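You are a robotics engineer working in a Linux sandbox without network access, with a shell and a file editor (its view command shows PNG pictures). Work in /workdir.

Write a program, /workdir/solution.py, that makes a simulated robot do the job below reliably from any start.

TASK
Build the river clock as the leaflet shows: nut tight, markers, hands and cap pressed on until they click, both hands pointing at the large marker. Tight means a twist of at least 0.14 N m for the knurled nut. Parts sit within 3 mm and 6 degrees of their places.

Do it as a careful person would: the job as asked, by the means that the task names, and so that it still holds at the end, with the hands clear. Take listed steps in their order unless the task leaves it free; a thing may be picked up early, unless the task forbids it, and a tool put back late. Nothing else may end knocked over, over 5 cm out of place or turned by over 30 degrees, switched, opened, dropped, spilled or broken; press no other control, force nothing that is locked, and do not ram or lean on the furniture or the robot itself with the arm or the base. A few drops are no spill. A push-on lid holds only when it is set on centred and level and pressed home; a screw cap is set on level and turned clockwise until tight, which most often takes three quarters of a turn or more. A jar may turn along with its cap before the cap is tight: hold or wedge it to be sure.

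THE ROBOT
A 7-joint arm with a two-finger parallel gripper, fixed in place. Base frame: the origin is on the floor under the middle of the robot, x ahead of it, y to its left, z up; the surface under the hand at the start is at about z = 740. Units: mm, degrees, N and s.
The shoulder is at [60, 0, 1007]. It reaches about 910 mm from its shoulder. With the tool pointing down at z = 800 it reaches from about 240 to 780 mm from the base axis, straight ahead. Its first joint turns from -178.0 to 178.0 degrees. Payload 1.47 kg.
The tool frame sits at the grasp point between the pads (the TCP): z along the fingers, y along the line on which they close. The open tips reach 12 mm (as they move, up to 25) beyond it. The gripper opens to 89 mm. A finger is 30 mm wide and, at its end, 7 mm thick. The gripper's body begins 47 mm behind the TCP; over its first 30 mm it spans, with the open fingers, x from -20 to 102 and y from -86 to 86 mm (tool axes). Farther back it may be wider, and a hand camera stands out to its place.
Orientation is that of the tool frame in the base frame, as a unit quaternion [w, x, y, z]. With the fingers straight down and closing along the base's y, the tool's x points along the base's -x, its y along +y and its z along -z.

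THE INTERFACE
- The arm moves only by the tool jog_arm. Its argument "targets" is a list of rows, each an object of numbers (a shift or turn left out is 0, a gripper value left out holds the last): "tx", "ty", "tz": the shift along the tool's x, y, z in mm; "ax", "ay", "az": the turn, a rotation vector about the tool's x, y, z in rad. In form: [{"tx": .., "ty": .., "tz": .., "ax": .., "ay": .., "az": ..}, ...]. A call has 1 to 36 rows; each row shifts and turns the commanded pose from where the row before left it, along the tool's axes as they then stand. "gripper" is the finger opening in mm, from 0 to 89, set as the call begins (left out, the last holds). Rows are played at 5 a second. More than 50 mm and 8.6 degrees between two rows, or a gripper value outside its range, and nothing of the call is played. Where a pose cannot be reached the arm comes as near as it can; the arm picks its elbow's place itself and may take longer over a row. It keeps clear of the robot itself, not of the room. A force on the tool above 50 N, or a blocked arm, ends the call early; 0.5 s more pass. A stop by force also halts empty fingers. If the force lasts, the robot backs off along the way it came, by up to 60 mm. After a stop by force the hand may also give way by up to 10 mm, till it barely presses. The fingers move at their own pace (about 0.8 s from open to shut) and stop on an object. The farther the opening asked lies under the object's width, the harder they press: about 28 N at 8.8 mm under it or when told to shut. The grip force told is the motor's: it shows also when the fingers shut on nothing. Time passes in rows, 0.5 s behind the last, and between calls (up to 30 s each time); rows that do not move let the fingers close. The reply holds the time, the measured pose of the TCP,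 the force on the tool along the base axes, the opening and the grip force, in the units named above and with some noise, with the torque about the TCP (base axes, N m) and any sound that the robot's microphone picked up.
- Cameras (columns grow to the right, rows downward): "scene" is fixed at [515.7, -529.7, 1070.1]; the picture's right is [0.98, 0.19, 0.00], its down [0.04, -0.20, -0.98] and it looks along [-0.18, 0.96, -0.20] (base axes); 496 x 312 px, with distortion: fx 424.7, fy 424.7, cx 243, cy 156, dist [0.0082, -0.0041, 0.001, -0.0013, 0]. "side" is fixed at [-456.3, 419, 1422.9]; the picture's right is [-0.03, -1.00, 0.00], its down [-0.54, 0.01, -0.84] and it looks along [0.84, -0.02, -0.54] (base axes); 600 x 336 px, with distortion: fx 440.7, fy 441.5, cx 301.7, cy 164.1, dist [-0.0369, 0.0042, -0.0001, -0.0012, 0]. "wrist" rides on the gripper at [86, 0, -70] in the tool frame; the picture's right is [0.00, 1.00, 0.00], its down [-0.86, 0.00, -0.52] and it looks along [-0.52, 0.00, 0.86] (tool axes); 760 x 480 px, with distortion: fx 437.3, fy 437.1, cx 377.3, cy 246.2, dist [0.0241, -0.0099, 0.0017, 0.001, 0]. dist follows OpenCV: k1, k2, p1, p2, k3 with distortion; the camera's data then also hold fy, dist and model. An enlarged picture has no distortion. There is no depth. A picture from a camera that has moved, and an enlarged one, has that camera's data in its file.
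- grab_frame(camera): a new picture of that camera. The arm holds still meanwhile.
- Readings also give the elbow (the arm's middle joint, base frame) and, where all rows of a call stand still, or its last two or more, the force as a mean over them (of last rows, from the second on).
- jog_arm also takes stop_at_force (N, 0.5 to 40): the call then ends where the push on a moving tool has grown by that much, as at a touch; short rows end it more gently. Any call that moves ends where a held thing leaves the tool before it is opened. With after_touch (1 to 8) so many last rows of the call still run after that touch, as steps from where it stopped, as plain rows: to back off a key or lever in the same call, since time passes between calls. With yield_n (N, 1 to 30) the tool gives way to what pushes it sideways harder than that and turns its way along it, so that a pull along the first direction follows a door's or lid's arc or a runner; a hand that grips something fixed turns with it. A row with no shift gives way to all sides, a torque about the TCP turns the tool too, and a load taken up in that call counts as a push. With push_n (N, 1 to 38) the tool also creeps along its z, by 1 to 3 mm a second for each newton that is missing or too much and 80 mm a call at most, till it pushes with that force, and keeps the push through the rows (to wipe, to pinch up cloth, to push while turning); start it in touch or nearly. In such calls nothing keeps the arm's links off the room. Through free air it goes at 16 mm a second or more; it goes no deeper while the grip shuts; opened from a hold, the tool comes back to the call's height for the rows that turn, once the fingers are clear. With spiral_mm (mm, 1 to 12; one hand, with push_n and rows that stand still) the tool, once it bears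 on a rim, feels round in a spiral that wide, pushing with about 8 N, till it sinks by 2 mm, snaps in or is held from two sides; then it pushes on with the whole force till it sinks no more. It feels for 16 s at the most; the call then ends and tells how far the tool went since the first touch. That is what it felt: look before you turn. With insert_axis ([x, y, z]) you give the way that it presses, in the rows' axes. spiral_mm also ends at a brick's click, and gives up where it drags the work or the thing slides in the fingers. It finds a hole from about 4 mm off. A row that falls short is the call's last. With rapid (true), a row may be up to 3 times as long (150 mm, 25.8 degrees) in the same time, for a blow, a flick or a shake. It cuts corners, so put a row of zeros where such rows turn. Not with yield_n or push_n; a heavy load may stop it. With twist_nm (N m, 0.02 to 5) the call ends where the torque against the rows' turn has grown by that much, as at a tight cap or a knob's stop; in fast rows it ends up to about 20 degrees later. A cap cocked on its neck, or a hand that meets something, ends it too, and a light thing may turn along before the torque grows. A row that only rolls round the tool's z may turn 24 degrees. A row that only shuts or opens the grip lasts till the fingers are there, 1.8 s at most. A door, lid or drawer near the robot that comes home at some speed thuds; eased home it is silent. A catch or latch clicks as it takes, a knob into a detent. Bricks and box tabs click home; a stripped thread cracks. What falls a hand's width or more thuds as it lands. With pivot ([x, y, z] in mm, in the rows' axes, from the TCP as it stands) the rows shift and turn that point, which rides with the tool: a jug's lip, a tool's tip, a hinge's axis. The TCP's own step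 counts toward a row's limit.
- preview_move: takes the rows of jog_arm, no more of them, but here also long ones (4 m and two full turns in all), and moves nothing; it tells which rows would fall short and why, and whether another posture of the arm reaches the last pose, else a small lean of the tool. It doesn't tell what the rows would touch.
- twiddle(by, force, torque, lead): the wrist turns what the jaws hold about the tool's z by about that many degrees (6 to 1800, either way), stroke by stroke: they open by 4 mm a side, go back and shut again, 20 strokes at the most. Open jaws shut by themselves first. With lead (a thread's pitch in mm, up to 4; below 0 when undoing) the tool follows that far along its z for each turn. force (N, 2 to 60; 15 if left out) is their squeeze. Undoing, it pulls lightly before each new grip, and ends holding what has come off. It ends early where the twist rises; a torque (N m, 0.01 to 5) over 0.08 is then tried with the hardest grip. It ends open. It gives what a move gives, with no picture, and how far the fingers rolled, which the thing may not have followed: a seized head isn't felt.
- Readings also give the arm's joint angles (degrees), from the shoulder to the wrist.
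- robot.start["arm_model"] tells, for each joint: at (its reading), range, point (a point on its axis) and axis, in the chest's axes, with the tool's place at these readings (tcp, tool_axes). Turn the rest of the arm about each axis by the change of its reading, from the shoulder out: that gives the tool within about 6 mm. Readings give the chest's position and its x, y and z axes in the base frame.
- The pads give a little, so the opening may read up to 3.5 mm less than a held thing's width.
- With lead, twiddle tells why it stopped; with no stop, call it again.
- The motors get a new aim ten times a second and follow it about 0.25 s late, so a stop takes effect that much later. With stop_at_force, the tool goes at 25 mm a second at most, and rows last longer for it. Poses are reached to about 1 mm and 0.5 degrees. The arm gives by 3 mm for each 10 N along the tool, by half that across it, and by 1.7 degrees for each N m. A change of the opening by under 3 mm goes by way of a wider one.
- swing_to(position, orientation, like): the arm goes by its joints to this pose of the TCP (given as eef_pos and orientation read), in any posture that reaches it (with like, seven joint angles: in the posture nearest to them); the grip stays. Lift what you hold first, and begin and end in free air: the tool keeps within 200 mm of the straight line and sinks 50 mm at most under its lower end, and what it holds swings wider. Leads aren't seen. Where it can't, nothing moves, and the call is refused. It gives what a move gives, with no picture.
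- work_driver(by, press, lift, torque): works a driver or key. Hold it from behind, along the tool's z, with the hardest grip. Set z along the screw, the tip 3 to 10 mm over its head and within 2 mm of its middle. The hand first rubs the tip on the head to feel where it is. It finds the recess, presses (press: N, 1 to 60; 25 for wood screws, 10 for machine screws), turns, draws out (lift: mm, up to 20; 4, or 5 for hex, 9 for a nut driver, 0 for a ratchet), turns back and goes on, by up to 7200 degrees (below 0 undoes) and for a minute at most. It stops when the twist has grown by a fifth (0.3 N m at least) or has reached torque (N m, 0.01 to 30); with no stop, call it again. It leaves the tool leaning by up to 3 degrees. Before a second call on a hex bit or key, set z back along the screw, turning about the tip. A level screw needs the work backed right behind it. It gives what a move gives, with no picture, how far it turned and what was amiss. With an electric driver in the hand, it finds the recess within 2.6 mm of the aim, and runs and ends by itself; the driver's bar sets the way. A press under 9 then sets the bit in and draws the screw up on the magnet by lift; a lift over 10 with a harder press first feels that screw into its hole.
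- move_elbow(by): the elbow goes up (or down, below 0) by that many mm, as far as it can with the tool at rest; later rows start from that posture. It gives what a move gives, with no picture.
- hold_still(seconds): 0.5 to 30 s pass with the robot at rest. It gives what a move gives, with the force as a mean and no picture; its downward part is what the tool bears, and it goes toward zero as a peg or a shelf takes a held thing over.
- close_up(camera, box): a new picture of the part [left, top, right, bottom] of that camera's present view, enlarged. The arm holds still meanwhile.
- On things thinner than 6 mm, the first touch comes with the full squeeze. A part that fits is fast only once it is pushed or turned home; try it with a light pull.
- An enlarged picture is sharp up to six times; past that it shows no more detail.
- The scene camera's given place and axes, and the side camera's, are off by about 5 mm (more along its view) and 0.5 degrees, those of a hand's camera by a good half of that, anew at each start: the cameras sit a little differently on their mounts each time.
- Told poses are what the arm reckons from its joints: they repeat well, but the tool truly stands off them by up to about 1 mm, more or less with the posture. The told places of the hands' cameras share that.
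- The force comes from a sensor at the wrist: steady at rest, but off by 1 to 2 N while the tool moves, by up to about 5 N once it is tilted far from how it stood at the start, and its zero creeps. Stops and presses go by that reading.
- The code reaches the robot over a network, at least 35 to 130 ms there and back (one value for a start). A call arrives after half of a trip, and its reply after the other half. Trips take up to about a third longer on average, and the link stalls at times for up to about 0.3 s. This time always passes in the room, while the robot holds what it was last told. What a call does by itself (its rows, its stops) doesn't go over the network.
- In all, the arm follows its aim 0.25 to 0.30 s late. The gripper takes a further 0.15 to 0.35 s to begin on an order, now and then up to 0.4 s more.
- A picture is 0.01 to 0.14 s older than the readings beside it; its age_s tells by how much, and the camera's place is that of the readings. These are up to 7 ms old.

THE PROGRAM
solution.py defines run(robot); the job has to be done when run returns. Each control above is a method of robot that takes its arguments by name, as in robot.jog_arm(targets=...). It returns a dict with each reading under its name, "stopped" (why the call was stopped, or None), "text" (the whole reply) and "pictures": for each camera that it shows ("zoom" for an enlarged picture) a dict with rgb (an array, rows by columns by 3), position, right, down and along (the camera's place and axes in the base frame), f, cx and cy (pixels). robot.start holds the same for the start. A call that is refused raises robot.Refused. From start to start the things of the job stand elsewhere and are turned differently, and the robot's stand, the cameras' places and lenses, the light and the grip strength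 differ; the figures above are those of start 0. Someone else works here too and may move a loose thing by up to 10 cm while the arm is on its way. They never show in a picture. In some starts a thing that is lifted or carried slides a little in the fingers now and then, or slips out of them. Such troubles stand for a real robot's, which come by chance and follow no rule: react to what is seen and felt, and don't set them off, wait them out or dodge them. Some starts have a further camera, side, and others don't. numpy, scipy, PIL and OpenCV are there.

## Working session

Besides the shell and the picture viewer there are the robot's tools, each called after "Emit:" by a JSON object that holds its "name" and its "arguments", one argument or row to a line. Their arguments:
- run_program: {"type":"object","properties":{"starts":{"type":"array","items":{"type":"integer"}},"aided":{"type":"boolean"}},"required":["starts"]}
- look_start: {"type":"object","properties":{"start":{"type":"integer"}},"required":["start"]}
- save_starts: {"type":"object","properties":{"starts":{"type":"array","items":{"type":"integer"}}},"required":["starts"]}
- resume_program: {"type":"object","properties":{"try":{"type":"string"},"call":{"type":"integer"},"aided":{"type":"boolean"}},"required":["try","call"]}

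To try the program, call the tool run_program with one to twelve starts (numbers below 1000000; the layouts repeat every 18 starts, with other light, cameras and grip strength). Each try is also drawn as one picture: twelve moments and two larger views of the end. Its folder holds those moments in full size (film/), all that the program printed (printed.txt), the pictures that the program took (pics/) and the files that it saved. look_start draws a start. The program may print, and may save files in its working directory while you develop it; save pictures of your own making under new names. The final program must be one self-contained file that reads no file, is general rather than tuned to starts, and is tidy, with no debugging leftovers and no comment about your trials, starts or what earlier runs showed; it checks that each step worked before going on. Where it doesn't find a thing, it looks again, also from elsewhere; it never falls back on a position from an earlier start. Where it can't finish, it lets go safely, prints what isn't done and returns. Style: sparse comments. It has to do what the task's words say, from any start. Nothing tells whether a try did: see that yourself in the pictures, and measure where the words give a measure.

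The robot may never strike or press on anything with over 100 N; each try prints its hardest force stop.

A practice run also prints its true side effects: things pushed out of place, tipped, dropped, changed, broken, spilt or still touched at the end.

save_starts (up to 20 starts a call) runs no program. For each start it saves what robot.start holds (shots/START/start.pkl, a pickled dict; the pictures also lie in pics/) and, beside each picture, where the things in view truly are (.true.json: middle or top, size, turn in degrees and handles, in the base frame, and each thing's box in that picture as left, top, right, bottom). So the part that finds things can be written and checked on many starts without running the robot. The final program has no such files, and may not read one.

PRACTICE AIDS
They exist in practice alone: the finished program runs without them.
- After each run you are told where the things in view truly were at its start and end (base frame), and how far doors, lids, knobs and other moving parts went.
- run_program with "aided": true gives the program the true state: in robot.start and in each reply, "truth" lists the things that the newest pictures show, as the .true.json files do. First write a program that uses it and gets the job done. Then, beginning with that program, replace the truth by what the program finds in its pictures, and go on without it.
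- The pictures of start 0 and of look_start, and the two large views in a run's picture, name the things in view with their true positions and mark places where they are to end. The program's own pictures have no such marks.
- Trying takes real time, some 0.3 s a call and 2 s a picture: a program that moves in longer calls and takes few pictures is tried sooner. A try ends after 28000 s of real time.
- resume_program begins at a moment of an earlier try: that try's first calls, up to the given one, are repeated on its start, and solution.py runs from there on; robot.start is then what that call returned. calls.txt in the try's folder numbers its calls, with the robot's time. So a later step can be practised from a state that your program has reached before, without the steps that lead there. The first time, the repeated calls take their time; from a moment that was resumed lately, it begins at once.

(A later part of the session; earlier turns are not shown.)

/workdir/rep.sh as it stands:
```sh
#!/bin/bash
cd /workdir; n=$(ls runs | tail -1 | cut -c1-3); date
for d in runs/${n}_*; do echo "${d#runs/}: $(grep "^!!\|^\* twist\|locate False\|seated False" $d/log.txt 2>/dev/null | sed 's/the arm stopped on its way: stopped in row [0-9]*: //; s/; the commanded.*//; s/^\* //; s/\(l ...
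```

Emit:
{"name": "run_program", "arguments": {
  "starts": [212,213,214,215,216,217,218,219,220,221,222,223]
}}

```text
start 212: the program ran to its end; ended at 769 s after 424 calls; force stops 0; side effects: none; picture: runs/062_start212/film.png
truly, at the start (base frame, mm): clock movement middle [499.0, 338.0, 774.0], turned 114.0 degrees; clock face middle [178.0, 566.0, 771.0], turned -15.0 degrees; washer middle [392.0, 68.0, 767.0], turned -133.0 degrees; large hour marker middle [401.0, 334.0, 748.0], turned -143.0 degrees; small hour marker middle [374.0, 300.0, 748.0], turned -76.0 degrees; small hour marker middle [335.0, 121.0, 758.0], turned -133.0 degrees; small hour marker middle [392.0, 216.0, 748.0], turned 99.0 degrees; knurled nut middle [339.0, 256.0, 744.0], turned -32.0 degrees; hour hand middle [637.0, 366.0, 744.0], turned 29.0 degrees; minute hand middle [592.0, 309.0, 744.0], turned -70.0 degrees; center cap middle [488.0, 261.0, 745.0], turned -142.0 degrees; drying rest middle [176.0, 561.0, 752.0], turned -27.0 degrees; leaflet middle [491.0, 600.0, 873.0], turned -46.0 degrees; drilled block middle [333.0, 123.0, 753.0], turned -43.0 degrees
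truly, at the end (base frame, mm): clock movement middle [308.0, 422.0, 786.0], turned 45.0 degrees; clock face middle [312.0, 426.0, 777.0], turned -46.0 degrees; washer middle [308.0, 422.0, 785.0], turned -135.0 degrees; large hour marker middle [352.0, 466.0, 785.0], turned -143.0 degrees; small hour marker middle [351.0, 378.0, 785.0], turned 19.0 degrees; small hour marker middle [264.0, 467.0, 785.0], turned -112.0 degrees; small hour marker middle [263.0, 379.0, 785.0], turned 110.0 degrees; knurled nut middle [308.0, 422.0, 790.0], turned 79.0 degrees; hour hand middle [318.0, 432.0, 802.0], turned -46.0 degrees; minute hand middle [323.0, 437.0, 811.0], turned -46.0 degrees; center cap middle [308.0, 422.0, 820.0], turned -128.0 degrees; leaflet middle [491.0, 600.0, 873.0], turned -46.0 degrees; drying rest middle [176.0, 561.0, 752.0], turned -27.0 degrees; drilled block middle [333.0, 123.0, 753.0], turned -43.0 degrees

start 213: the program ran to its end; ended at 714 s after 398 calls; force stops 0; side effects: none; picture: runs/062_start213/film.png
truly, at the start (base frame, mm): clock movement middle [645.0, -50.0, 774.0], turned -121.0 degrees; clock face middle [256.0, 428.0, 771.0], turned -43.0 degrees; washer middle [581.0, -1.0, 767.0], turned -135.0 degrees; large hour marker middle [380.0, 111.0, 748.0], turned -169.0 degrees; small hour marker middle [313.0, 182.0, 748.0], turned -17.0 degrees; small hour marker middle [474.0, 40.0, 746.0], turned -46.0 degrees; small hour marker middle [579.0, 241.0, 748.0], turned -27.0 degrees; knurled nut middle [520.0, 188.0, 744.0], turned 159.0 degrees; hour hand middle [653.0, 294.0, 744.0], turned -21.0 degrees; minute hand middle [677.0, 64.0, 744.0], turned -58.0 degrees; center cap middle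 [554.0, 273.0, 745.0], turned -173.0 degrees; drilled block middle [523.0, 57.0, 753.0], turned -45.0 degrees
truly, at the end (base frame, mm): clock movement middle [414.0, 315.0, 786.0], turned -45.0 degrees; clock face middle [418.0, 319.0, 777.0], turned -45.0 degrees; washer middle [414.0, 315.0, 785.0], turned -135.0 degrees; large hour marker middle [458.0, 359.0, 785.0], turned 157.0 degrees; small hour marker middle [370.0, 272.0, 785.0], turned -8.0 degrees; small hour marker middle [371.0, 359.0, 785.0], turned -138.0 degrees; small hour marker middle [458.0, 271.0, 785.0], turned -7.0 degrees; knurled nut middle [414.0, 315.0, 790.0], turned -89.0 degrees; hour hand middle [425.0, 326.0, 802.0], turned -45.0 degrees; minute hand middle [430.0, 331.0, 811.0], turned -45.0 degrees; center cap middle [414.0, 315.0, 820.0], turned -157.0 degrees; leaflet middle [495.0, 547.0, 873.0], turned -46.0 degrees; drying rest middle [252.0, 424.0, 752.0], turned -55.0 degrees; drilled block middle [523.0, 57.0, 753.0], turned -45.0 degrees

start 214: the program ran to its end; ended at 677 s after 387 calls; force stops 0; side effects: none; picture: runs/062_start214/film.png
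truly, at the start (base frame, mm): clock movement middle [645.0, 103.0, 774.0], turned 37.0 degrees; clock face middle [313.0, 674.0, 771.0], turned -25.0 degrees; washer middle [616.0, 176.0, 767.0], turned -135.0 degrees; large hour marker middle [532.0, 260.0, 758.0], turned -135.0 degrees; small hour marker middle [426.0, 287.0, 748.0], turned -16.0 degrees; small hour marker middle [701.0, 231.0, 748.0], turned -62.0 degrees; small hour marker middle [466.0, 254.0, 748.0], turned 88.0 degrees; knurled nut middle [639.0, 398.0, 744.0], turned 148.0 degrees; hour hand middle [650.0, 326.0, 744.0], turned -84.0 degrees; minute hand middle [753.0, 403.0, 744.0], turned -16.0 degrees; center cap middle [532.0, 343.0, 745.0], turned -136.0 degrees; drilled block middle [559.0, 233.0, 753.0], turned -45.0 degrees; drying rest middle [310.0, 669.0, 752.0], turned -37.0 degrees
truly, at the end (base frame, mm): clock movement middle [449.0, 491.0, 786.0], turned 45.0 degrees; clock face middle [453.0, 495.0, 777.0], turned -43.0 degrees; washer middle [449.0, 491.0, 785.0], turned -135.0 degrees; large hour marker middle [492.0, 536.0, 785.0], turned -117.0 degrees; small hour marker middle [407.0, 446.0, 785.0], turned -8.0 degrees; small hour marker middle [404.0, 534.0, 785.0], turned -35.0 degrees; small hour marker middle [494.0, 449.0, 785.0], turned 102.0 degrees; knurled nut middle [449.0, 491.0, 790.0], turned -99.0 degrees; hour hand middle [459.0, 502.0, 802.0], turned -44.0 degrees; minute hand middle [464.0, 507.0, 811.0], turned -43.0 degrees; center cap middle [449.0, 491.0, 820.0], turned -127.0 degrees; leaflet middle [645.0, 659.0, 873.0], turned -45.0 degrees; drying rest middle [310.0, 669.0, 752.0], turned -37.0 degrees; drilled block middle [559.0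, 233.0, 753.0], turned -45.0 degrees

start 215: the program ran to its end; ended at 691 s after 405 calls; force stops 0; side effects: none; picture: runs/062_start215/film.png
truly, at the start (base frame, mm): clock movement middle [303.0, 197.0, 774.0], turned -124.0 degrees; clock face middle [196.0, 524.0, 771.0], turned -18.0 degrees; washer middle [510.0, 70.0, 767.0], turned -135.0 degrees; large hour marker middle [522.0, 183.0, 748.0], turned -93.0 degrees; small hour marker middle [438.0, 232.0, 748.0], turned -31.0 degrees; small hour marker middle [608.0, 99.0, 748.0], turned 157.0 degrees; small hour marker middle [539.0, 125.0, 748.0], turned -178.0 degrees; knurled nut middle [474.0, 299.0, 744.0], turned -60.0 degrees; hour hand middle [591.0, 222.0, 744.0], turned -146.0 degrees; minute hand middle [641.0, 189.0, 744.0], turned -36.0 degrees; center cap middle [489.0, 238.0, 745.0], turned 29.0 degrees; drilled block middle [453.0, 127.0, 753.0], turned -45.0 degrees; leaflet middle [559.0, 522.0, 873.0], turned -48.0 degrees; drying rest middle [195.0, 518.0, 752.0], turned -30.0 degrees
truly, at the end (base frame, mm): clock movement middle [343.0, 384.0, 786.0], turned -135.0 degrees; clock face middle [347.0, 389.0, 777.0], turned -45.0 degrees; washer middle [343.0, 384.0, 785.0], turned -135.0 degrees; large hour marker middle [387.0, 428.0, 785.0], turned -77.0 degrees; small hour marker middle [387.0, 341.0, 785.0], turned -18.0 degrees; small hour marker middle [300.0, 429.0, 785.0], turned -169.0 degrees; small hour marker middle [299.0, 341.0, 785.0], turned -148.0 degrees; knurled nut middle [343.0, 384.0, 790.0], turned 54.0 degrees; hour hand middle [354.0, 395.0, 802.0], turned -46.0 degrees; minute hand middle [359.0, 400.0, 811.0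], turned -46.0 degrees; center cap middle [343.0, 384.0, 820.0], turned 53.0 degrees; leaflet middle [559.0, 522.0, 873.0], turned -48.0 degrees; drying rest middle [195.0, 518.0, 752.0], turned -30.0 degrees; drilled block middle [453.0, 127.0, 753.0], turned -45.0 degrees

start 216: the program ran to its end; ended at 805 s after 465 calls; force stops 0; side effects: none; picture: runs/062_start216/film.png
truly, at the start (base frame, mm): clock movement middle [204.0, 421.0, 774.0], turned 88.0 degrees; clock face middle [233.0, 632.0, 771.0], turned -24.0 degrees; washer middle [609.0, 173.0, 767.0], turned -123.0 degrees; large hour marker middle [436.0, 348.0, 748.0], turned -147.0 degrees; small hour marker middle [392.0, 399.0, 760.0], turned 54.0 degrees; small hour marker middle [397.0, 321.0, 748.0], turned -147.0 degrees; small hour marker middle [421.0, 153.0, 748.0], turned 34.0 degrees; knurled nut middle [520.0, 394.0, 744.0], turned -71.0 degrees; hour hand middle [666.0, 359.0, 744.0], turned 59.0 degrees; minute hand middle [587.0, 335.0, 744.0], turned -46.0 degrees; center cap middle [541.0, 357.0, 745.0], turned -52.0 degrees; drying rest middle [231.0, 627.0, 752.0], turned -36.0 degrees; leaflet middle [570.0, 634.0, 873.0], turned -39.0 degrees; drilled block middle [541.0, 217.0, 753.0], turned -33.0 degrees
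truly, at the end (base frame, mm): clock movement middle [378.0, 492.0, 786.0], turned 45.0 degrees; clock face middle [382.0, 495.0, 777.0], turned -45.0 degrees; washer middle [378.0, 491.0, 785.0], turned -138.0 degrees; large hour marker middle [422.0, 535.0, 785.0], turned -43.0 degrees; small hour marker middle [422.0, 448.0, 785.0], turned -3.0 degrees; small hour marker middle [334.0, 448.0, 785.0], turned -146.0 degrees; small hour marker middle [334.0, 535.0, 785.0], turned 170.0 degrees; knurled nut middle [378.0, 492.0, 790.0], turned 14.0 degrees; hour hand middle [388.0, 502.0, 802.0], turned -45.0 degrees; minute hand middle [393.0, 507.0, 811.0], turned -45.0 degrees; center cap middle [378.0, 492.0, 820.0], turned -43.0 degrees; leaflet middle [570.0, 634.0, 873.0], turned -39.0 degrees; drying rest middle [231.0, 627.0, 752.0], turned -36.0 degrees; drilled block middle [541.0, 217.0, 753.0], turned -33.0 degrees

start 217: the program ran to its end; ended at 730 s after 430 calls; force stops 0; side effects: none; picture: runs/062_start217/film.png
truly, at the start (base frame, mm): clock movement middle [621.0, -61.0, 774.0], turned 46.0 degrees; clock face middle [178.0, 497.0, 771.0], turned -39.0 degrees; washer middle [548.0, 34.0, 767.0], turned -138.0 degrees; large hour marker middle [340.0, 119.0, 748.0], turned 1.0 degrees; small hour marker middle [307.0, 195.0, 748.0], turned -53.0 degrees; small hour marker middle [447.0, 9.0, 748.0], turned 76.0 degrees; small hour marker middle [523.0, 62.0, 758.0], turned -138.0 degrees; knurled nut middle [488.0, 205.0, 744.0], turned 0.0 degrees; hour hand middle [549.0, 147.0, 744.0], turned -84.0 degrees; minute hand middle [699.0, 263.0, 744.0], turned -48.0 degrees; center cap middle [578.0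, 225.0, 745.0], turned 81.0 degrees; drilled block middle [494.0, 94.0, 753.0], turned -48.0 degrees
truly, at the end (base frame, mm): clock movement middle [378.0, 351.0, 786.0], turned 45.0 degrees; clock face middle [383.0, 355.0, 777.0], turned -46.0 degrees; washer middle [379.0, 351.0, 785.0], turned -137.0 degrees; large hour marker middle [424.0, 394.0, 785.0], turned 22.0 degrees; small hour marker middle [422.0, 306.0, 785.0], turned -48.0 degrees; small hour marker middle [336.0, 396.0, 785.0], turned 119.0 degrees; small hour marker middle [334.0, 308.0, 785.0], turned -102.0 degrees; knurled nut middle [378.0, 351.0, 790.0], turned 121.0 degrees; hour hand middle [389.0, 361.0, 802.0], turned -46.0 degrees; minute hand middle [394.0, 366.0, 811.0], turned -46.0 degrees; center cap middle [378.0, 351.0, 820.0], turned 101.0 degrees; leaflet middle [582.0, 502.0, 873.0], turned -42.0 degrees; drying rest middle [174.0, 493.0, 752.0], turned -51.0 degrees; drilled block middle [494.0, 95.0, 753.0], turned -48.0 degrees

start 218: the program ran to its end; ended at 717 s after 403 calls; force stops 0; side effects: none; picture: runs/062_start218/film.png
truly, at the start (base frame, mm): clock movement middle [682.0, 228.0, 774.0], turned -141.0 degrees; clock face middle [344.0, 473.0, 771.0], turned -45.0 degrees; washer middle [670.0, -24.0, 767.0], turned -133.0 degrees; large hour marker middle [507.0, 58.0, 748.0], turned 108.0 degrees; small hour marker middle [566.0, 204.0, 748.0], turned 179.0 degrees; small hour marker middle [685.0, 28.0, 748.0], turned 19.0 degrees; small hour marker middle [757.0, 151.0, 748.0], turned 22.0 degrees; knurled nut middle [609.0, 174.0, 744.0], turned -84.0 degrees; hour hand middle [723.0, 170.0, 744.0], turned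 -31.0 degrees; minute hand middle [810.0, 90.0, 744.0], turned -7.0 degrees; center cap middle [655.0, 85.0, 745.0], turned -156.0 degrees; drilled block middle [611.0, 31.0, 753.0], turned -43.0 degrees
truly, at the end (base frame, mm): clock movement middle [485.0, 314.0, 786.0], turned -46.0 degrees; clock face middle [489.0, 318.0, 777.0], turned -44.0 degrees; washer middle [485.0, 314.0, 785.0], turned -134.0 degrees; large hour marker middle [528.0, 359.0, 785.0], turned 131.0 degrees; small hour marker middle [530.0, 271.0, 785.0], turned -157.0 degrees; small hour marker middle [442.0, 270.0, 785.0], turned 25.0 degrees; small hour marker middle [440.0, 357.0, 785.0], turned 57.0 degrees; knurled nut middle [485.0, 314.0, 790.0], turned 27.0 degrees; hour hand middle [495.0, 325.0, 802.0], turned -44.0 degrees; minute hand middle [500.0, 330.0, 811.0], turned -44.0 degrees; center cap middle [485.0, 314.0, 820.0], turned -120.0 degrees; leaflet middle [669.0, 484.0, 873.0], turned -46.0 degrees; drying rest middle [340.0, 469.0, 752.0], turned -57.0 degrees; drilled block middle [611.0, 31.0, 753.0], turned -43.0 degrees

start 219: the program ran to its end; ended at 654 s after 391 calls; force stops 0; side effects: none; picture: runs/062_start219/film.png
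truly, at the start (base frame, mm): clock movement middle [739.0, 33.0, 774.0], turned -40.0 degrees; clock face middle [340.0, 561.0, 771.0], turned -6.0 degrees; washer middle [651.0, 70.0, 767.0], turned -135.0 degrees; large hour marker middle [483.0, 191.0, 748.0], turned 19.0 degrees; small hour marker middle [459.0, 162.0, 748.0], turned 14.0 degrees; small hour marker middle [552.0, 237.0, 748.0], turned -169.0 degrees; small hour marker middle [481.0, 130.0, 748.0], turned 25.0 degrees; knurled nut middle [609.0, 271.0, 744.0], turned 175.0 degrees; hour hand middle [651.0, 154.0, 744.0], turned 9.0 degrees; minute hand middle [714.0, 231.0, 744.0], turned 4.0 degrees; center cap middle [674.0, 288.0, 745.0], turned 116.0 degrees; drilled block middle [594.0, 127.0, 753.0], turned -45.0 degrees
truly, at the end (base frame, mm): clock movement middle [484.0, 385.0, 786.0], turned -45.0 degrees; clock face middle [489.0, 388.0, 777.0], turned -46.0 degrees; washer middle [485.0, 384.0, 785.0], turned -137.0 degrees; large hour marker middle [530.0, 427.0, 785.0], turned 54.0 degrees; small hour marker middle [440.0, 342.0, 785.0], turned 36.0 degrees; small hour marker middle [528.0, 340.0, 785.0], turned -152.0 degrees; small hour marker middle [442.0, 429.0, 785.0], turned 52.0 degrees; knurled nut middle [484.0, 385.0, 790.0], turned -67.0 degrees; hour hand middle [495.0, 395.0, 802.0], turned -46.0 degrees; minute hand middle [500.0, 400.0, 811.0], turned -46.0 degrees; center cap middle [484.0, 385.0, 820.0], turned 136.0 degrees; leaflet middle [657.0, 569.0, 873.0], turned -45.0 degrees; drying rest middle [340.0, 555.0, 752.0], turned -18.0 degrees; drilled block middle [594.0, 127.0, 753.0], turned -45.0 degrees

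start 220: the program ran to its end; ended at 775 s after 433 calls; force stops 0; side effects: none; picture: runs/062_start220/film.png
truly, at the start (base frame, mm): clock movement middle [742.0, 317.0, 774.0], turned -50.0 degrees; clock face middle [444.0, 517.0, 771.0], turned -29.0 degrees; washer middle [722.0, 70.0, 767.0], turned -135.0 degrees; large hour marker middle [638.0, 154.0, 758.0], turned -135.0 degrees; small hour marker middle [522.0, 150.0, 748.0], turned 9.0 degrees; small hour marker middle [664.0, 1.0, 748.0], turned 164.0 degrees; small hour marker middle [585.0, 62.0, 748.0], turned 106.0 degrees; knurled nut middle [491.0, 228.0, 744.0], turned -123.0 degrees; hour hand middle [758.0, 145.0, 744.0], turned -97.0 degrees; minute hand middle [826.0, 233.0, 744.0], turned -53.0 degrees; center cap middle [673.0, 266.0, 745.0], turned -148.0 degrees; drilled block middle [665.0, 127.0, 753.0], turned -45.0 degrees
truly, at the end (base frame, mm): clock movement middle [555.0, 386.0, 786.0], turned -45.0 degrees; clock face middle [559.0, 391.0, 777.0], turned -44.0 degrees; washer middle [555.0, 386.0, 785.0], turned -135.0 degrees; large hour marker middle [598.0, 431.0, 785.0], turned -104.0 degrees; small hour marker middle [513.0, 342.0, 785.0], turned 37.0 degrees; small hour marker middle [511.0, 429.0, 785.0], turned 160.0 degrees; small hour marker middle [600.0, 344.0, 785.0], turned 146.0 degrees; knurled nut middle [555.0, 386.0, 790.0], turned -12.0 degrees; hour hand middle [565.0, 397.0, 802.0], turned -44.0 degrees; minute hand middle [570.0, 402.0, 811.0], turned -44.0 degrees; center cap middle [555.0, 386.0, 820.0], turned -125.0 degrees; drying rest middle [441.0, 512.0, 752.0], turned -41.0 degrees; leaflet middle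 [749.0, 555.0, 873.0], turned -47.0 degrees; drilled block middle [665.0, 127.0, 753.0], turned -45.0 degrees

start 221: the program ran to its end; ended at 718 s after 423 calls; force stops 0; side effects: none; picture: runs/062_start221/film.png
truly, at the start (base frame, mm): clock movement middle [533.0, 342.0, 774.0], turned -87.0 degrees; clock face middle [169.0, 555.0, 771.0], turned -71.0 degrees; washer middle [545.0, 105.0, 767.0], turned -135.0 degrees; large hour marker middle [412.0, 265.0, 748.0], turned -46.0 degrees; small hour marker middle [339.0, 160.0, 748.0], turned -45.0 degrees; small hour marker middle [491.0, 39.0, 748.0], turned -63.0 degrees; small hour marker middle [379.0, 143.0, 748.0], turned -68.0 degrees; knurled nut middle [359.0, 221.0, 744.0], turned 28.0 degrees; hour hand middle [575.0, 287.0, 744.0], turned -53.0 degrees; minute hand middle [684.0, 237.0, 744.0], turned -14.0 degrees; center cap middle [491.0, 272.0, 745.0], turned -123.0 degrees; drying rest middle [164.0, 553.0, 752.0], turned -83.0 degrees; leaflet middle [562.0, 540.0, 873.0], turned -45.0 degrees
truly, at the end (base frame, mm): clock movement middle [379.0, 421.0, 786.0], turned 45.0 degrees; clock face middle [383.0, 425.0, 777.0], turned -43.0 degrees; washer middle [379.0, 421.0, 785.0], turned -133.0 degrees; large hour marker middle [422.0, 466.0, 785.0], turned -104.0 degrees; small hour marker middle [337.0, 376.0, 785.0], turned -28.0 degrees; small hour marker middle [334.0, 464.0, 785.0], turned -22.0 degrees; small hour marker middle [424.0, 379.0, 785.0], turned -45.0 degrees; knurled nut middle [379.0, 421.0, 790.0], turned 139.0 degrees; hour hand middle [389.0, 432.0, 802.0], turned -43.0 degrees; minute hand middle [394.0, 437.0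, 811.0], turned -43.0 degrees; center cap middle [379.0, 421.0, 820.0], turned -109.0 degrees; leaflet middle [562.0, 540.0, 873.0], turned -45.0 degrees; drying rest middle [164.0, 553.0, 752.0], turned -83.0 degrees; drilled block middle [488.0, 163.0, 753.0], turned -45.0 degrees

start 222: the program ran to its end; ended at 621 s after 372 calls; force stops 0; side effects: none; picture: runs/062_start222/film.png
truly, at the start (base frame, mm): clock movement middle [532.0, 261.0, 774.0], turned 167.0 degrees; clock face middle [196.0, 541.0, 771.0], turned -55.0 degrees; washer middle [545.0, 35.0, 767.0], turned -135.0 degrees; large hour marker middle [374.0, 110.0, 748.0], turned 80.0 degrees; small hour marker middle [296.0, 236.0, 748.0], turned 80.0 degrees; small hour marker middle [545.0, 108.0, 748.0], turned 166.0 degrees; small hour marker middle [403.0, 38.0, 748.0], turned 25.0 degrees; knurled nut middle [463.0, 229.0, 744.0], turned -131.0 degrees; hour hand middle [592.0, 186.0, 744.0], turned -36.0 degrees; minute hand middle [628.0, 121.0, 744.0], turned -18.0 degrees; center cap middle [486.0, 173.0, 745.0], turned -70.0 degrees; drying rest middle [192.0, 538.0, 752.0], turned -67.0 degrees
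truly, at the end (base frame, mm): clock movement middle [378.0, 349.0, 786.0], turned -135.0 degrees; clock face middle [382.0, 354.0, 777.0], turned -45.0 degrees; washer middle [378.0, 349.0, 785.0], turned -126.0 degrees; large hour marker middle [422.0, 393.0, 785.0], turned 106.0 degrees; small hour marker middle [422.0, 306.0, 785.0], turned 80.0 degrees; small hour marker middle [335.0, 306.0, 785.0], turned -162.0 degrees; small hour marker middle [335.0, 393.0, 785.0], turned 63.0 degrees; knurled nut middle [378.0, 349.0, 790.0], turned -19.0 degrees; hour hand middle [389.0, 360.0, 802.0], turned -45.0 degrees; minute hand middle [394.0, 365.0, 811.0], turned -45.0 degrees; center cap middle [378.0, 349.0, 820.0], turned -47.0 degrees; leaflet middle [608.0, 436.0, 873.0], turned -51.0 degrees; drying rest middle [192.0, 538.0, 752.0], turned -67.0 degrees; drilled block middle [488.0, 92.0, 753.0], turned -45.0 degrees

start 223: the program ran to its end; ended at 1047 s after 564 calls; force stops 0; side effects: none; picture: runs/062_start223/film.png
truly, at the start (base frame, mm): clock movement middle [707.0, 228.0, 774.0], turned -159.0 degrees; clock face middle [260.0, 363.0, 771.0], turned -25.0 degrees; washer middle [533.0, -4.0, 767.0], turned -150.0 degrees; large hour marker middle [618.0, 170.0, 748.0], turned -28.0 degrees; small hour marker middle [548.0, 134.0, 748.0], turned 63.0 degrees; small hour marker middle [620.0, 90.0, 748.0], turned -125.0 degrees; small hour marker middle [698.0, 134.0, 748.0], turned 123.0 degrees; knurled nut middle [608.0, 253.0, 744.0], turned 7.0 degrees; hour hand middle [774.0, 335.0, 744.0], turned 0.0 degrees; minute hand middle [686.0, 59.0, 744.0], turned -23.0 degrees; center cap middle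 [634.0, 133.0, 745.0], turned -32.0 degrees; drying rest middle [258.0, 358.0, 752.0], turned -37.0 degrees; drilled block middle [493.0, 67.0, 753.0], turned -60.0 degrees
truly, at the end (base frame, mm): clock movement middle [485.0, 315.0, 786.0], turned -135.0 degrees; clock face middle [490.0, 319.0, 777.0], turned -46.0 degrees; washer middle [486.0, 315.0, 785.0], turned -114.0 degrees; large hour marker middle [530.0, 358.0, 785.0], turned 0.0 degrees; small hour marker middle [441.0, 272.0, 785.0], turned 90.0 degrees; small hour marker middle [529.0, 270.0, 785.0], turned -135.0 degrees; small hour marker middle [443.0, 359.0, 785.0], turned 155.0 degrees; knurled nut middle [485.0, 315.0, 790.0], turned 100.0 degrees; hour hand middle [496.0, 325.0, 802.0], turned -46.0 degrees; minute hand middle [501.0, 330.0, 811.0], turned -46.0 degrees; center cap middle [485.0, 315.0, 820.0], turned 9.0 degrees; leaflet middle [616.0, 544.0, 873.0], turned -46.0 degrees; drying rest middle [258.0, 358.0, 752.0], turned -37.0 degrees; drilled block middle [493.0, 67.0, 753.0], turned -60.0 degrees
```

```bash
cd /workdir; ./rep.sh; grep -h "seated\|nut height\|washer on" runs/062_start223/log.txt | cut -c1-120
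```

```text
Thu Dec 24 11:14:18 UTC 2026
062_start212: twist 0.220|!! marker at 3: the fingers missed the small marker|!! The clock is built.| 
062_start213: twist 0.230|!! The clock is built.| 
062_start214: twist 0.220|!! The clock is built.| 
062_start215: twist 0.210|!! cap: the held thing left the tool|!! The clock is built.| 
062_start216: twist 0.200|locate False stud |!! marker at 12: the held thing left the tool|!! The clock is built.| 
062_start217: twist 0.140|twist 0.160|twist 0.170|!! The clock is built.| 
062_start218: twist 0.230|!! The clock is built.| 
062_start219: !! movement: the fingers missed the movement|twist 0.180|!! The clock is built.| 
062_start220: twist 0.180|!! marker at 9: the fingers missed the small marker|!! The clock is built.| 
062_start221: twist 0.200|!! minute hand: the fingers missed the minute hand|!! The clock is built.| 
062_start222: twist 0.230|!! The clock is built.| 
062_start223: !! movement: the held thing left the tool|twist 0.200|!! marker at 3: the held thing left the tool|!! hour hand: the held thing left the tool|!! hour hand: the fingers missed the hour hand|!! cap: the held thing left the tool|!! The clock is built.| 
* washer on False 0.22
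* washer on True 0.85
* nut height None
* nut height 33.65402324746003
* seated True small marker -0.3,-0.1,-0.4 yaw-90 -77.2 face -47.0 0.71 
* seated True small marker -0.0,-0.5,-0.1 yaw-90 -62.5 face -46.8 0.68 
* seated True small marker 0.2,-0.1,-0.2 yaw-90 -57.5 face -46.0 0.69 
* seated True large marker 0.5,0.0,0.3 yaw-90 -62.7 face -45.7 0.73 
* seated True hour hand 0.6,0.3,0.6 yaw-90 -46.0 face -45.8 0.62 
* seated True minute hand -0.2,0.3,1.0 yaw-90 -46.3 face -46.0 0.55 
* seated True cap 0.3,0.2,1.1 yaw-90 -57.9 face -46.0 0.94 
```

```bash
cd /workdir; sed -n '/nut height None/,/STEP\|nut height 3/p' runs/062_start217/log.txt | grep -v '^    ' | cut -c1-190 | tail -100
```

```text
 #156 281 roll<seat_nut 378.5,351.0,812.7 y-67.6,-0.2 d -0.4,0.4,0.0 F -1.0,-0.5,3.7 T -0.02,-0.02,0.02 w 22.1 28 j 71,16,-24,127,10,39,108
 #157 282 grip<grip_nut 379.4,350.6,812.2 y-67.3,-0.2 d 0.5,-0.0,-0.5 F -0.6,-0.2,2.1 T -0.03,-0.03,0.01 w 31.9 0 j 71,16,-24,127,10,39,108
 #158 285 roll<grip_nut 378.7,350.4,812.2 y163.1,0.2 d -0.2,-0.2,-0.5 F -0.1,-0.2,0.8 T 0.04,-0.01,0.00 w 31.9 0 j 42,14,6,127,-2,39,-114
 #159 286 grip_nut<seat_nut 378.6,350.2,813.2 y162.8,0.3 d -0.3,-0.4,-0.1 F -0.2,-0.2,0.9 T 0.03,-0.03,0.00 w 31.9 0 j 42,14,6,127,-2,39,-114
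 #160 287 grip_nut<seat_nut 379.1,350.6,813.3 y162.8,-0.2 d 0.2,-0.0,-0.0 F -0.1,-0.1,0.7 T 0.01,-0.02,0.00 w 31.9 0 j 42,14,5,127,-2,39,-113
 #161 289 grip<grip_nut 379.0,350.5,813.3 y162.8,-0.2 d 0.1,-0.1,-0.0 F -0.3,-0.5,0.9 T 0.01,-0.02,0.01 w 21.1 28 j 42,14,5,127,-2,39,-113
 #162 292 roll<seat_nut 378.6,351.2,812.4 y-67.4,0.1 d -0.3,0.6,-0.3 F -2.5,-1.8,2.9 T -0.10,0.06,0.02 w 21.1 28 j 71,16,-23,127,10,39,108
 #163 294 grip<grip_nut 378.6,351.1,812.4 y-67.6,0.1 d -0.3,0.5,-0.3 F 0.1,0.3,0.9 T -0.07,0.02,0.01 w 31.6 0 j 71,16,-23,127,10,39,108
 #164 296 roll<grip_nut 379.2,351.0,811.8 y163.0,-0.1 d 0.3,0.4,-0.9 F 0.2,-0.5,0.9 T 0.07,0.02,0.00 w 31.6 0 j 38,15,9,127,-4,38,-112
 #165 298 grip_nut<seat_nut 378.9,350.8,812.0 y162.8,-0.1 d 0.0,0.2,-1.3 F -0.1,-0.2,0.8 T 0.02,-0.01,0.00 w 31.6 0 j 38,14,9,127,-4,38,-112
 #166 299 grip_nut<seat_nut 378.8,351.1,813.1 y162.8,-0.1 d -0.1,0.5,-0.2 F 0.1,-0.1,0.9 T 0.00,0.01,0.00 w 31.6 0 j 38,14,9,127,-4,39,-112
 #167 300 grip<grip_nut 378.6,350.7,813.1 y162.8,-0.1 d -0.3,0.1,-0.2 F -0.3,-0.6,1.0 T -0.06,0.01,0.02 w 22.1 28 j 38,14,9,127,-4,39,-112
 #168 304 roll<seat_nut 379.1,350.3,812.5 y-67.4,-0.1 d 0.2,-0.3,-0.2 F -0.8,-0.8,0.7 T 0.00,-0.01,0.02 w 22.1 28 j 70,16,-23,127,10,39,108
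 #169 305 grip<grip_nut 379.1,350.3,812.6 y-67.6,-0.1 d 0.2,-0.3,-0.1 F -0.2,-0.2,0.7 T 0.02,-0.01,0.01 w 31.9 0 j 70,16,-23,127,10,39,108
 #170 308 roll<grip_nut 379.0,350.6,812.6 y162.9,-0.1 d 0.1,-0.0,-0.1 F 0.0,0.5,0.7 T -0.08,-0.01,0.01 w 31.9 0 j 38,14,10,127,-4,38,-112
 #171 308 grip_nut<seat_nut 379.1,350.6,812.5 y162.6,-0.1 d 0.2,-0.0,-0.8 F 0.2,0.1,0.6 T -0.02,0.03,0.01 w 31.9 0 j 38,14,9,127,-4,38,-112
 #172 310 grip_nut<seat_nut 379.0,350.6,813.4 y162.6,-0.1 d 0.1,-0.0,0.1 F -0.2,0.2,0.6 T -0.03,-0.03,0.01 w 31.9 0 j 38,14,10,127,-4,39,-112
 #173 311 grip<grip_nut 378.9,350.2,813.4 y162.5,0.5 d 0.0,-0.4,0.1 F -0.8,-1.1,1.0 T 0.02,-0.06,-0.02 w 22.1 28 j 38,14,10,127,-3,39,-113
 #174 313 roll<seat_nut 378.2,350.5,813.0 y74.9,-0.0 d -0.7,-0.1,0.3 F -0.5,0.2,0.3 T 0.00,-0.04,-0.04 w 21.1 28 j 51,14,-3,127,2,39,-28 stopped in row 5: the torque grew by the amount asked
 #175 314 grip<grip_nut 378.2,350.5,813.1 y74.9,-0.0 d 0.0,0.0,0.1 F -0.3,0.2,0.2 T -0.03,-0.05,0.00 w 31.6 0 j 51,14,-3,127,2,39,-28
 #176 316 roll<grip_nut 377.5,350.3,812.9 y163.1,0.2 d -0.7,-0.2,-0.1 F -0.3,-0.3,0.6 T 0.02,-0.05,0.01 w 31.6 0 j 38,14,10,127,-4,39,-113
 #177 317 grip_nut<tighten 379.3,350.5,813.3 y162.8,0.3 d 0.4,-0.1,-0.0 F 0.1,-0.1,0.7 T 0.02,0.02,0.01 w 31.6 0 j 38,14,10,127,-4,39,-113
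 #178 318 grip_nut<tighten 379.2,350.6,813.2 y162.8,-0.0 d 0.3,-0.0,-0.1 F -0.0,-0.1,0.4 T 0.00,0.01,0.01 w 31.6 0 j 38,15,10,127,-4,39,-112
 #179 320 grip<grip_nut 379.0,350.5,813.2 y162.8,0.1 d 0.1,-0.1,-0.1 F -0.4,-0.5,0.6 T 0.00,0.01,0.00 w 21.1 28 j 38,15,10,127,-4,39,-112
 #180 326 roll<tighten 378.2,350.4,812.9 y3.2,-0.1 d -0.7,-0.2,-0.4 F -0.2,-0.4,0.4 T 0.03,-0.02,0.13 w 22.1 28 j 58,14,-10,127,4,39,42
 #181 327 roll<tighten 378.2,350.4,812.9 y-1.9,-0.1 d -0.7,-0.2,-0.4 F 0.1,-0.2,0.6 T 0.02,0.00,0.12 w 22.1 28 j 58,14,-11,127,4,39,46
 #182 328 roll<tighten 379.0,350.1,812.8 y-6.8,0.0 d 0.1,-0.5,-0.5 F 1.1,0.0,0.7 T -0.03,-0.04,0.04 w 21.6 28 j 59,14,-11,127,5,39,51
 #183 329 roll<tighten 378.5,350.2,812.8 y-12.0,0.0 d -0.4,-0.4,-0.5 F -0.2,-0.1,1.1 T 0.00,0.00,0.07 w 21.1 28 j 60,14,-12,127,5,39,56
 #184 330 roll<tighten 378.4,350.2,813.2 y-17.0,0.0 d -0.5,-0.4,-0.1 F -0.2,-0.3,1.1 T 0.02,-0.02,0.20 w 21.6 28 j 60,14,-12,127,5,39,61
 #185 332 roll<tighten 378.4,350.2,813.3 y-21.8,-0.2 d -0.5,-0.4,-0.0 F -1.6,-0.3,0.8 T -0.01,0.12,0.11 w 21.6 28 j 61,15,-13,127,5,39,66
 #186 333 roll<tighten 378.8,349.9,813.2 y-27.1,0.2 d -0.1,-0.7,-0.1 F 0.1,-0.9,1.0 T 0.04,-0.02,0.15 w 22.1 28 j 61,14,-14,127,5,39,71
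 #187 334 roll<tighten 378.4,350.3,813.3 y-32.2,0.2 d -0.5,-0.3,-0.0 F -1.3,-2.6,1.0 T -0.04,-0.04,0.09 w 22.1 28 j 62,15,-14,127,5,39,76
 #188 335 roll<tighten 378.3,350.4,813.5 y-37.1,0.2 d -0.6,-0.2,0.2 F -0.2,-1.1,1.1 T 0.05,0.02,0.04 w 21.6 28 j 62,15,-15,127,6,39,81
 #189 336 roll<tighten 378.6,350.1,813.9 y-41.9,-0.0 d -0.3,-0.5,0.6 F -3.0,-1.3,0.9 T 0.00,-0.05,0.06 w 21.6 28 j 66,15,-19,127,8,40,84
 #190 337 roll<tighten 378.7,349.9,814.1 y-46.7,-0.0 d -0.2,-0.7,0.8 F -1.0,-1.8,0.8 T 0.04,-0.01,0.15 w 21.1 28 j 67,15,-19,127,8,40,89
 #191 339 roll<tighten 378.4,350.1,814.0 y-51.7,-0.0 d -0.5,-0.5,0.7 F -0.2,-0.8,1.0 T 0.09,-0.02,0.13 w 21.6 28 j 67,15,-20,127,8,40,94
 #192 340 roll<tighten 378.4,350.0,813.8 y-56.7,0.0 d -0.5,-0.6,0.5 F -0.9,-1.1,2.7 T 0.03,-0.05,0.14 w 22.1 28 j 68,15,-20,127,8,40,98
 #193 341 roll<tighten 378.3,350.0,813.7 y-61.8,0.1 d -0.6,-0.6,0.4 F -0.1,-0.1,0.6 T 0.02,-0.06,0.10 w 22.1 28 j 69,15,-21,127,9,40,103
 #194 342 roll<tighten 378.2,350.1,813.7 y-66.7,0.1 d -0.7,-0.5,0.4 F -0.6,0.2,0.7 T -0.02,-0.10,0.05 w 21.6 28 j 69,15,-22,127,9,39,108
* twist 0.140
 #195 343 grip<grip_nut 378.2,350.0,813.6 y-67.0,0.0 d -0.7,-0.6,0.3 F -0.6,-0.0,0.6 T 0.00,-0.07,0.01 w 31.6 0 j 69,15,-22,127,9,39,108
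 #196 346 roll<grip_nut 378.6,350.4,813.8 y163.0,-0.2 d -0.3,-0.2,0.5 F 0.3,0.2,0.5 T -0.04,0.04,0.01 w 31.6 0 j 38,14,10,127,-4,39,-112
 #197 347 grip_nut<seat_nut 378.7,350.2,813.7 y162.8,-0.1 d -0.2,-0.4,0.4 F 0.0,0.0,0.5 T -0.01,0.01,0.01 w 31.6 0 j 38,14,10,127,-4,39,-112
 #198 349 grip_nut<seat_nut 378.7,350.2,813.7 y162.8,-0.1 d -0.2,-0.4,0.4 F -0.1,-0.0,0.4 T 0.00,-0.02,0.01 w 31.6 0 j 38,14,10,127,-4,39,-112
 #199 350 grip<grip_nut 378.7,350.2,812.8 y162.8,-0.1 d -0.2,-0.4,-0.5 F -0.3,-0.5,0.7 T 0.00,-0.03,0.02 w 21.6 28 j 38,14,10,127,-4,39,-112
 #200 351 roll<seat_nut 378.6,350.2,812.6 y160.3,-0.2 d -0.3,-0.4,-0.1 F 0.1,-1.1,0.5 T 0.03,-0.02,-0.03 w 21.6 28 j 38,14,10,127,-4,39,-109 stopped in row 2: the torque grew by the amount a
 #201 352 grip<grip_nut 378.6,350.2,812.6 y160.9,-0.3 d 0.0,0.0,0.0 F -0.0,-0.7,0.3 T 0.08,0.03,0.01 w 31.6 0 j 38,14,10,127,-4,39,-110
 #202 353 roll<grip_nut 378.6,350.1,812.6 y162.9,-0.1 d 0.0,-0.1,0.0 F 0.0,-0.6,0.5 T 0.09,-0.01,0.01 w 31.6 0 j 37,14,11,127,-5,39,-112
 #203 354 grip_nut<tighten 378.6,351.0,813.5 y162.9,-0.1 d -0.3,0.4,0.2 F -0.1,-0.2,1.0 T 0.02,-0.02,0.02 w 31.6 0 j 37,14,11,127,-5,39,-112
 #204 356 grip_nut<tighten 378.9,349.9,813.4 y162.8,0.1 d 0.0,-0.7,0.1 F 0.3,-0.2,0.6 T 0.03,0.03,0.01 w 31.6 0 j 37,14,11,127,-4,39,-112
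 #205 357 grip<grip_nut 378.9,349.9,813.4 y162.9,0.1 d 0.0,-0.7,0.1 F 0.3,-0.2,0.5 T 0.02,0.05,0.01 w 21.6 28 j 37,14,11,127,-4,39,-112
 #206 363 roll<tighten 379.1,350.2,812.8 y3.3,0.1 d 0.2,-0.4,-0.5 F 0.4,0.1,0.6 T 0.03,-0.03,0.15 w 22.1 28 j 57,14,-10,127,4,39,42
 #207 364 roll<tighten 378.9,350.2,812.8 y-1.7,0.1 d 0.0,-0.4,-0.5 F -0.5,-0.6,1.0 T 0.06,-0.06,0.11 w 22.1 28 j 58,14,-10,127,4,39,46
 #208 365 roll<tighten 378.9,350.1,812.8 y-6.7,0.1 d 0.0,-0.5,-0.5 F -0.1,-0.2,0.9 T -0.02,0.00,0.06 w 21.6 28 j 58,14,-11,127,4,39,51
 #209 366 roll<tighten 378.9,350.1,812.8 y-11.7,0.1 d 0.0,-0.5,-0.5 F -0.2,-0.4,1.2 T 0.03,-0.03,0.04 w 21.6 27 j 59,14,-11,127,4,39,56
 #210 367 roll<tighten 378.8,350.1,812.8 y-16.4,0.1 d -0.1,-0.5,-0.5 F -0.1,-0.6,1.1 T 0.05,0.00,0.16 w 21.1 28 j 60,14,-12,127,5,39,61
 #211 368 roll<tighten 378.7,350.0,812.8 y-21.4,0.1 d -0.2,-0.6,-0.5 F -0.3,-0.8,0.9 T 0.08,-0.02,0.20 w 21.6 27 j 60,14,-12,127,5,39,66
 #212 370 roll<tighten 378.9,349.9,812.7 y-26.7,0.1 d 0.0,-0.7,-0.6 F 0.0,-0.3,0.8 T -0.03,0.06,0.17 w 22.1 28 j 61,15,-13,127,5,39,71
 #213 371 roll<tighten 378.8,350.0,812.8 y-31.7,0.1 d -0.1,-0.6,-0.5 F 0.2,-2.2,1.0 T 0.04,-0.05,0.12 w 22.1 28 j 61,15,-14,127,5,39,76
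 #214 372 roll<tighten 378.9,349.9,812.8 y-36.8,-0.2 d 0.0,-0.7,-0.5 F -1.8,-1.4,0.9 T -0.01,-0.01,0.06 w 21.6 28 j 62,15,-14,127,6,39,80
 #215 373 roll<tighten 379.2,349.7,812.9 y-41.7,-0.2 d 0.3,-0.9,-0.4 F -1.3,-3.5,0.7 T -0.03,0.04,0.05 w 21.6 28 j 62,15,-15,127,6,39,85
 #216 374 roll<tighten 378.8,349.9,812.9 y-46.9,0.0 d -0.1,-0.7,-0.4 F -1.4,-1.5,0.7 T 0.02,-0.02,0.16 w 21.1 28 j 63,15,-15,127,6,39,90
 #217 375 roll<tighten 378.6,350.1,813.0 y-51.4,0.1 d -0.3,-0.5,-0.3 F -2.8,-2.3,1.4 T 0.03,-0.06,0.16 w 21.6 28 j 64,15,-16,127,6,39,94
 #218 376 roll<tighten 378.7,349.7,812.8 y-56.8,0.0 d -0.2,-0.9,-0.5 F -1.0,-2.4,1.1 T -0.07,0.00,0.14 w 22.1 28 j 64,15,-16,127,7,39,100
 #219 377 roll<tighten 378.4,350.0,812.8 y-61.5,-0.4 d -0.5,-0.6,-0.5 F -2.3,-2.0,1.6 T -0.01,0.07,0.14 w 22.1 28 j 64,15,-17,127,7,39,104
 #220 378 roll<tighten 378.4,349.7,812.7 y-66.7,-0.2 d -0.5,-0.9,-0.6 F -2.4,-1.6,1.2 T -0.01,0.06,0.08 w 21.6 28 j 65,15,-18,127,7,39,109
* twist 0.160
 #221 379 grip<grip_nut 379.3,350.5,813.5 y-66.7,-0.2 d 0.4,-0.1,0.2 F -0.7,-0.6,0.4 T 0.02,0.02,0.01 w 31.9 0 j 65,15,-18,127,7,39,109
 #222 382 roll<grip_nut 378.4,349.9,813.4 y163.1,-0.1 d -0.5,-0.7,0.1 F -0.2,-0.2,0.7 T 0.03,-0.03,0.01 w 31.9 0 j 35,14,13,127,-5,39,-112
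 #223 383 grip_nut<seat_nut 378.5,350.0,813.5 y162.8,-0.1 d -0.4,-0.6,0.2 F -0.2,-0.2,0.6 T 0.01,-0.03,0.01 w 31.9 0 j 35,14,13,127,-5,39,-111
 #224 385 grip_nut<seat_nut 379.6,351.4,813.3 y162.8,-0.1 d 0.7,0.8,-0.0 F -0.0,-0.3,0.5 T 0.04,0.00,0.01 w 31.9 0 j 35,15,13,127,-5,39,-111
 #225 386 grip<grip_nut 379.3,350.8,813.1 y163.4,-0.1 d 0.4,0.2,-0.2 F -0.0,-0.7,0.7 T 0.04,0.05,0.03 w 21.6 28 j 35,15,13,127,-5,39,-112
 #226 387 roll<seat_nut 379.1,350.0,812.8 y161.6,-0.0 d 0.2,-0.6,0.1 F 0.0,-0.8,0.7 T 0.00,-0.04,-0.02 w 21.6 28 j 38,14,10,127,-4,39,-111 stopped in row 2: the torque grew by the amount ask
 #227 388 grip<grip_nut 379.0,350.3,812.9 y161.6,-0.0 d -0.1,0.3,0.1 F -0.1,-0.2,0.5 T 0.00,-0.02,0.01 w 31.6 0 j 38,14,10,127,-4,39,-111
 #228 389 roll<grip_nut 379.0,350.3,812.9 y162.9,-0.1 d -0.1,0.3,0.1 F 0.2,-0.5,0.6 T 0.08,0.03,0.00 w 31.6 0 j 37,14,10,127,-4,39,-112
 #229 390 grip_nut<tighten 378.7,351.4,814.2 y162.9,-0.1 d -0.2,0.8,0.9 F 0.1,-0.7,0.7 T 0.11,0.01,0.01 w 31.6 0 j 37,14,10,127,-4,39,-112
 #230 392 grip_nut<tighten 378.9,350.1,813.2 y162.9,0.1 d 0.0,-0.5,-0.1 F 0.0,-0.4,0.8 T 0.07,-0.02,0.01 w 31.6 0 j 37,14,11,127,-4,39,-112
 #231 393 grip<grip_nut 378.7,349.9,813.3 y162.9,0.1 d -0.2,-0.7,-0.0 F -0.5,-0.9,1.0 T 0.04,-0.01,0.01 w 21.6 28 j 37,14,11,127,-4,39,-112
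 #232 399 roll<tighten 378.8,350.0,812.4 y3.3,0.1 d -0.1,-0.6,-0.9 F 0.1,0.1,0.7 T 0.02,-0.07,0.14 w 22.1 28 j 54,14,-7,127,3,38,42
 #233 400 roll<tighten 378.6,350.0,812.4 y-1.9,0.1 d -0.3,-0.6,-0.9 F -0.1,-0.2,0.6 T 0.04,-0.02,0.12 w 22.1 28 j 55,14,-8,127,3,38,47
 #234 401 roll<tighten 378.6,349.9,812.4 y-7.0,0.1 d -0.3,-0.7,-0.9 F 0.1,-0.2,0.8 T 0.04,0.01,0.07 w 21.6 28 j 56,14,-8,127,3,38,52
 #235 402 roll<tighten 378.6,349.9,812.4 y-11.8,0.1 d -0.3,-0.7,-0.9 F 0.2,-0.6,0.8 T 0.08,0.01,0.04 w 21.6 27 j 56,14,-9,127,4,38,57
 #236 403 roll<tighten 378.4,349.9,812.4 y-16.7,0.1 d -0.5,-0.7,-0.9 F -0.6,-0.7,1.1 T 0.09,-0.06,0.15 w 21.1 28 j 57,14,-9,127,4,38,62
 #237 404 roll<tighten 378.5,349.9,812.4 y-21.7,-0.0 d -0.4,-0.7,-0.9 F -2.2,-1.1,1.5 T 0.03,0.03,0.20 w 21.6 27 j 57,14,-10,127,4,39,67
 #238 406 roll<tighten 378.8,349.7,812.4 y-26.7,-0.0 d -0.1,-0.9,-0.9 F 0.3,-1.1,0.8 T 0.07,0.00,0.17 w 22.1 28 j 58,14,-10,127,4,39,71
 #239 407 roll<tighten 378.6,349.8,812.4 y-31.9,-0.0 d -0.3,-0.8,-0.9 F -0.1,-0.7,0.7 T 0.08,0.03,0.10 w 22.1 28 j 58,14,-11,127,4,39,76
 #240 408 roll<tighten 378.6,349.6,812.4 y-37.2,-0.0 d -0.3,-1.0,-0.9 F -0.1,-0.5,0.6 T 0.04,-0.01,0.06 w 21.6 28 j 59,14,-12,127,5,39,82
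 #241 409 roll<tighten 378.5,349.6,812.4 y-41.9,-0.0 d -0.4,-1.0,-0.9 F 0.0,-0.1,1.1 T 0.00,0.03,0.05 w 21.6 28 j 60,14,-12,127,5,39,86
 #242 410 roll<tighten 378.4,349.7,812.4 y-46.7,-0.0 d -0.5,-0.9,-0.9 F 0.2,-0.3,0.6 T 0.05,0.04,0.16 w 21.1 28 j 60,14,-13,127,5,39,91
 #243 411 roll<tighten 378.6,349.3,812.5 y-52.0,0.1 d -0.3,-1.3,-0.8 F -1.1,-2.3,1.3 T -0.07,-0.02,0.18 w 21.6 28 j 61,15,-13,127,5,39,96
 #244 412 roll<tighten 378.1,349.8,812.5 y-56.7,-0.3 d -0.8,-0.8,-0.8 F -1.0,-1.6,1.1 T -0.08,0.04,0.15 w 22.1 29 j 61,15,-14,127,6,39,100
 #245 413 roll<tighten 378.2,349.7,812.6 y-62.0,-0.1 d -0.7,-0.9,-0.7 F -2.6,-2.0,0.9 T 0.03,-0.02,0.13 w 22.1 28 j 62,15,-14,127,6,39,105
 #246 414 roll<tighten 378.3,349.6,812.5 y-66.7,-0.1 d -0.6,-1.0,-0.8 F -3.2,-2.4,1.2 T -0.01,0.00,0.09 w 22.1 28 j 62,15,-15,127,6,39,110
* twist 0.170
 #247 415 grip<seat_nut 378.8,350.2,813.2 y-67.3,0.0 d -0.1,-0.4,-0.1 F -1.1,-0.9,0.8 T 0.04,-0.07,0.02 w 31.9 0 j 63,15,-15,127,6,39,111
 #248 416 seat_nut<persist 378.9,350.2,858.3 y-67.3,-0.0 d 0.0,-0.4,-0.0 F 0.0,-0.5,0.8 T 0.08,0.01,0.01 w 31.9 0 j 63,9,-16,125,3,46,113
 #249 419 go<go_to_look 377.8,350.3,874.0 y-24.6,0.1 d 0.1,-0.7,0.2 F -0.1,-0.4,0.3 T 0.07,-0.03,0.01 w 49.9 0 j 59,7,-12,125,2,48,71
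 #251 422 go<go_to_look 378.1,349.5,873.8 y45.0,0.1 d -0.0,-0.2,0.0 F -0.0,-0.4,0.6 T 0.07,-0.02,0.02 w 49.9 0 j 53,7,-5,124,1,48,2
* shaft 377.96,350.36,751.77 0.66 
* nut height 33.19903103369347
```

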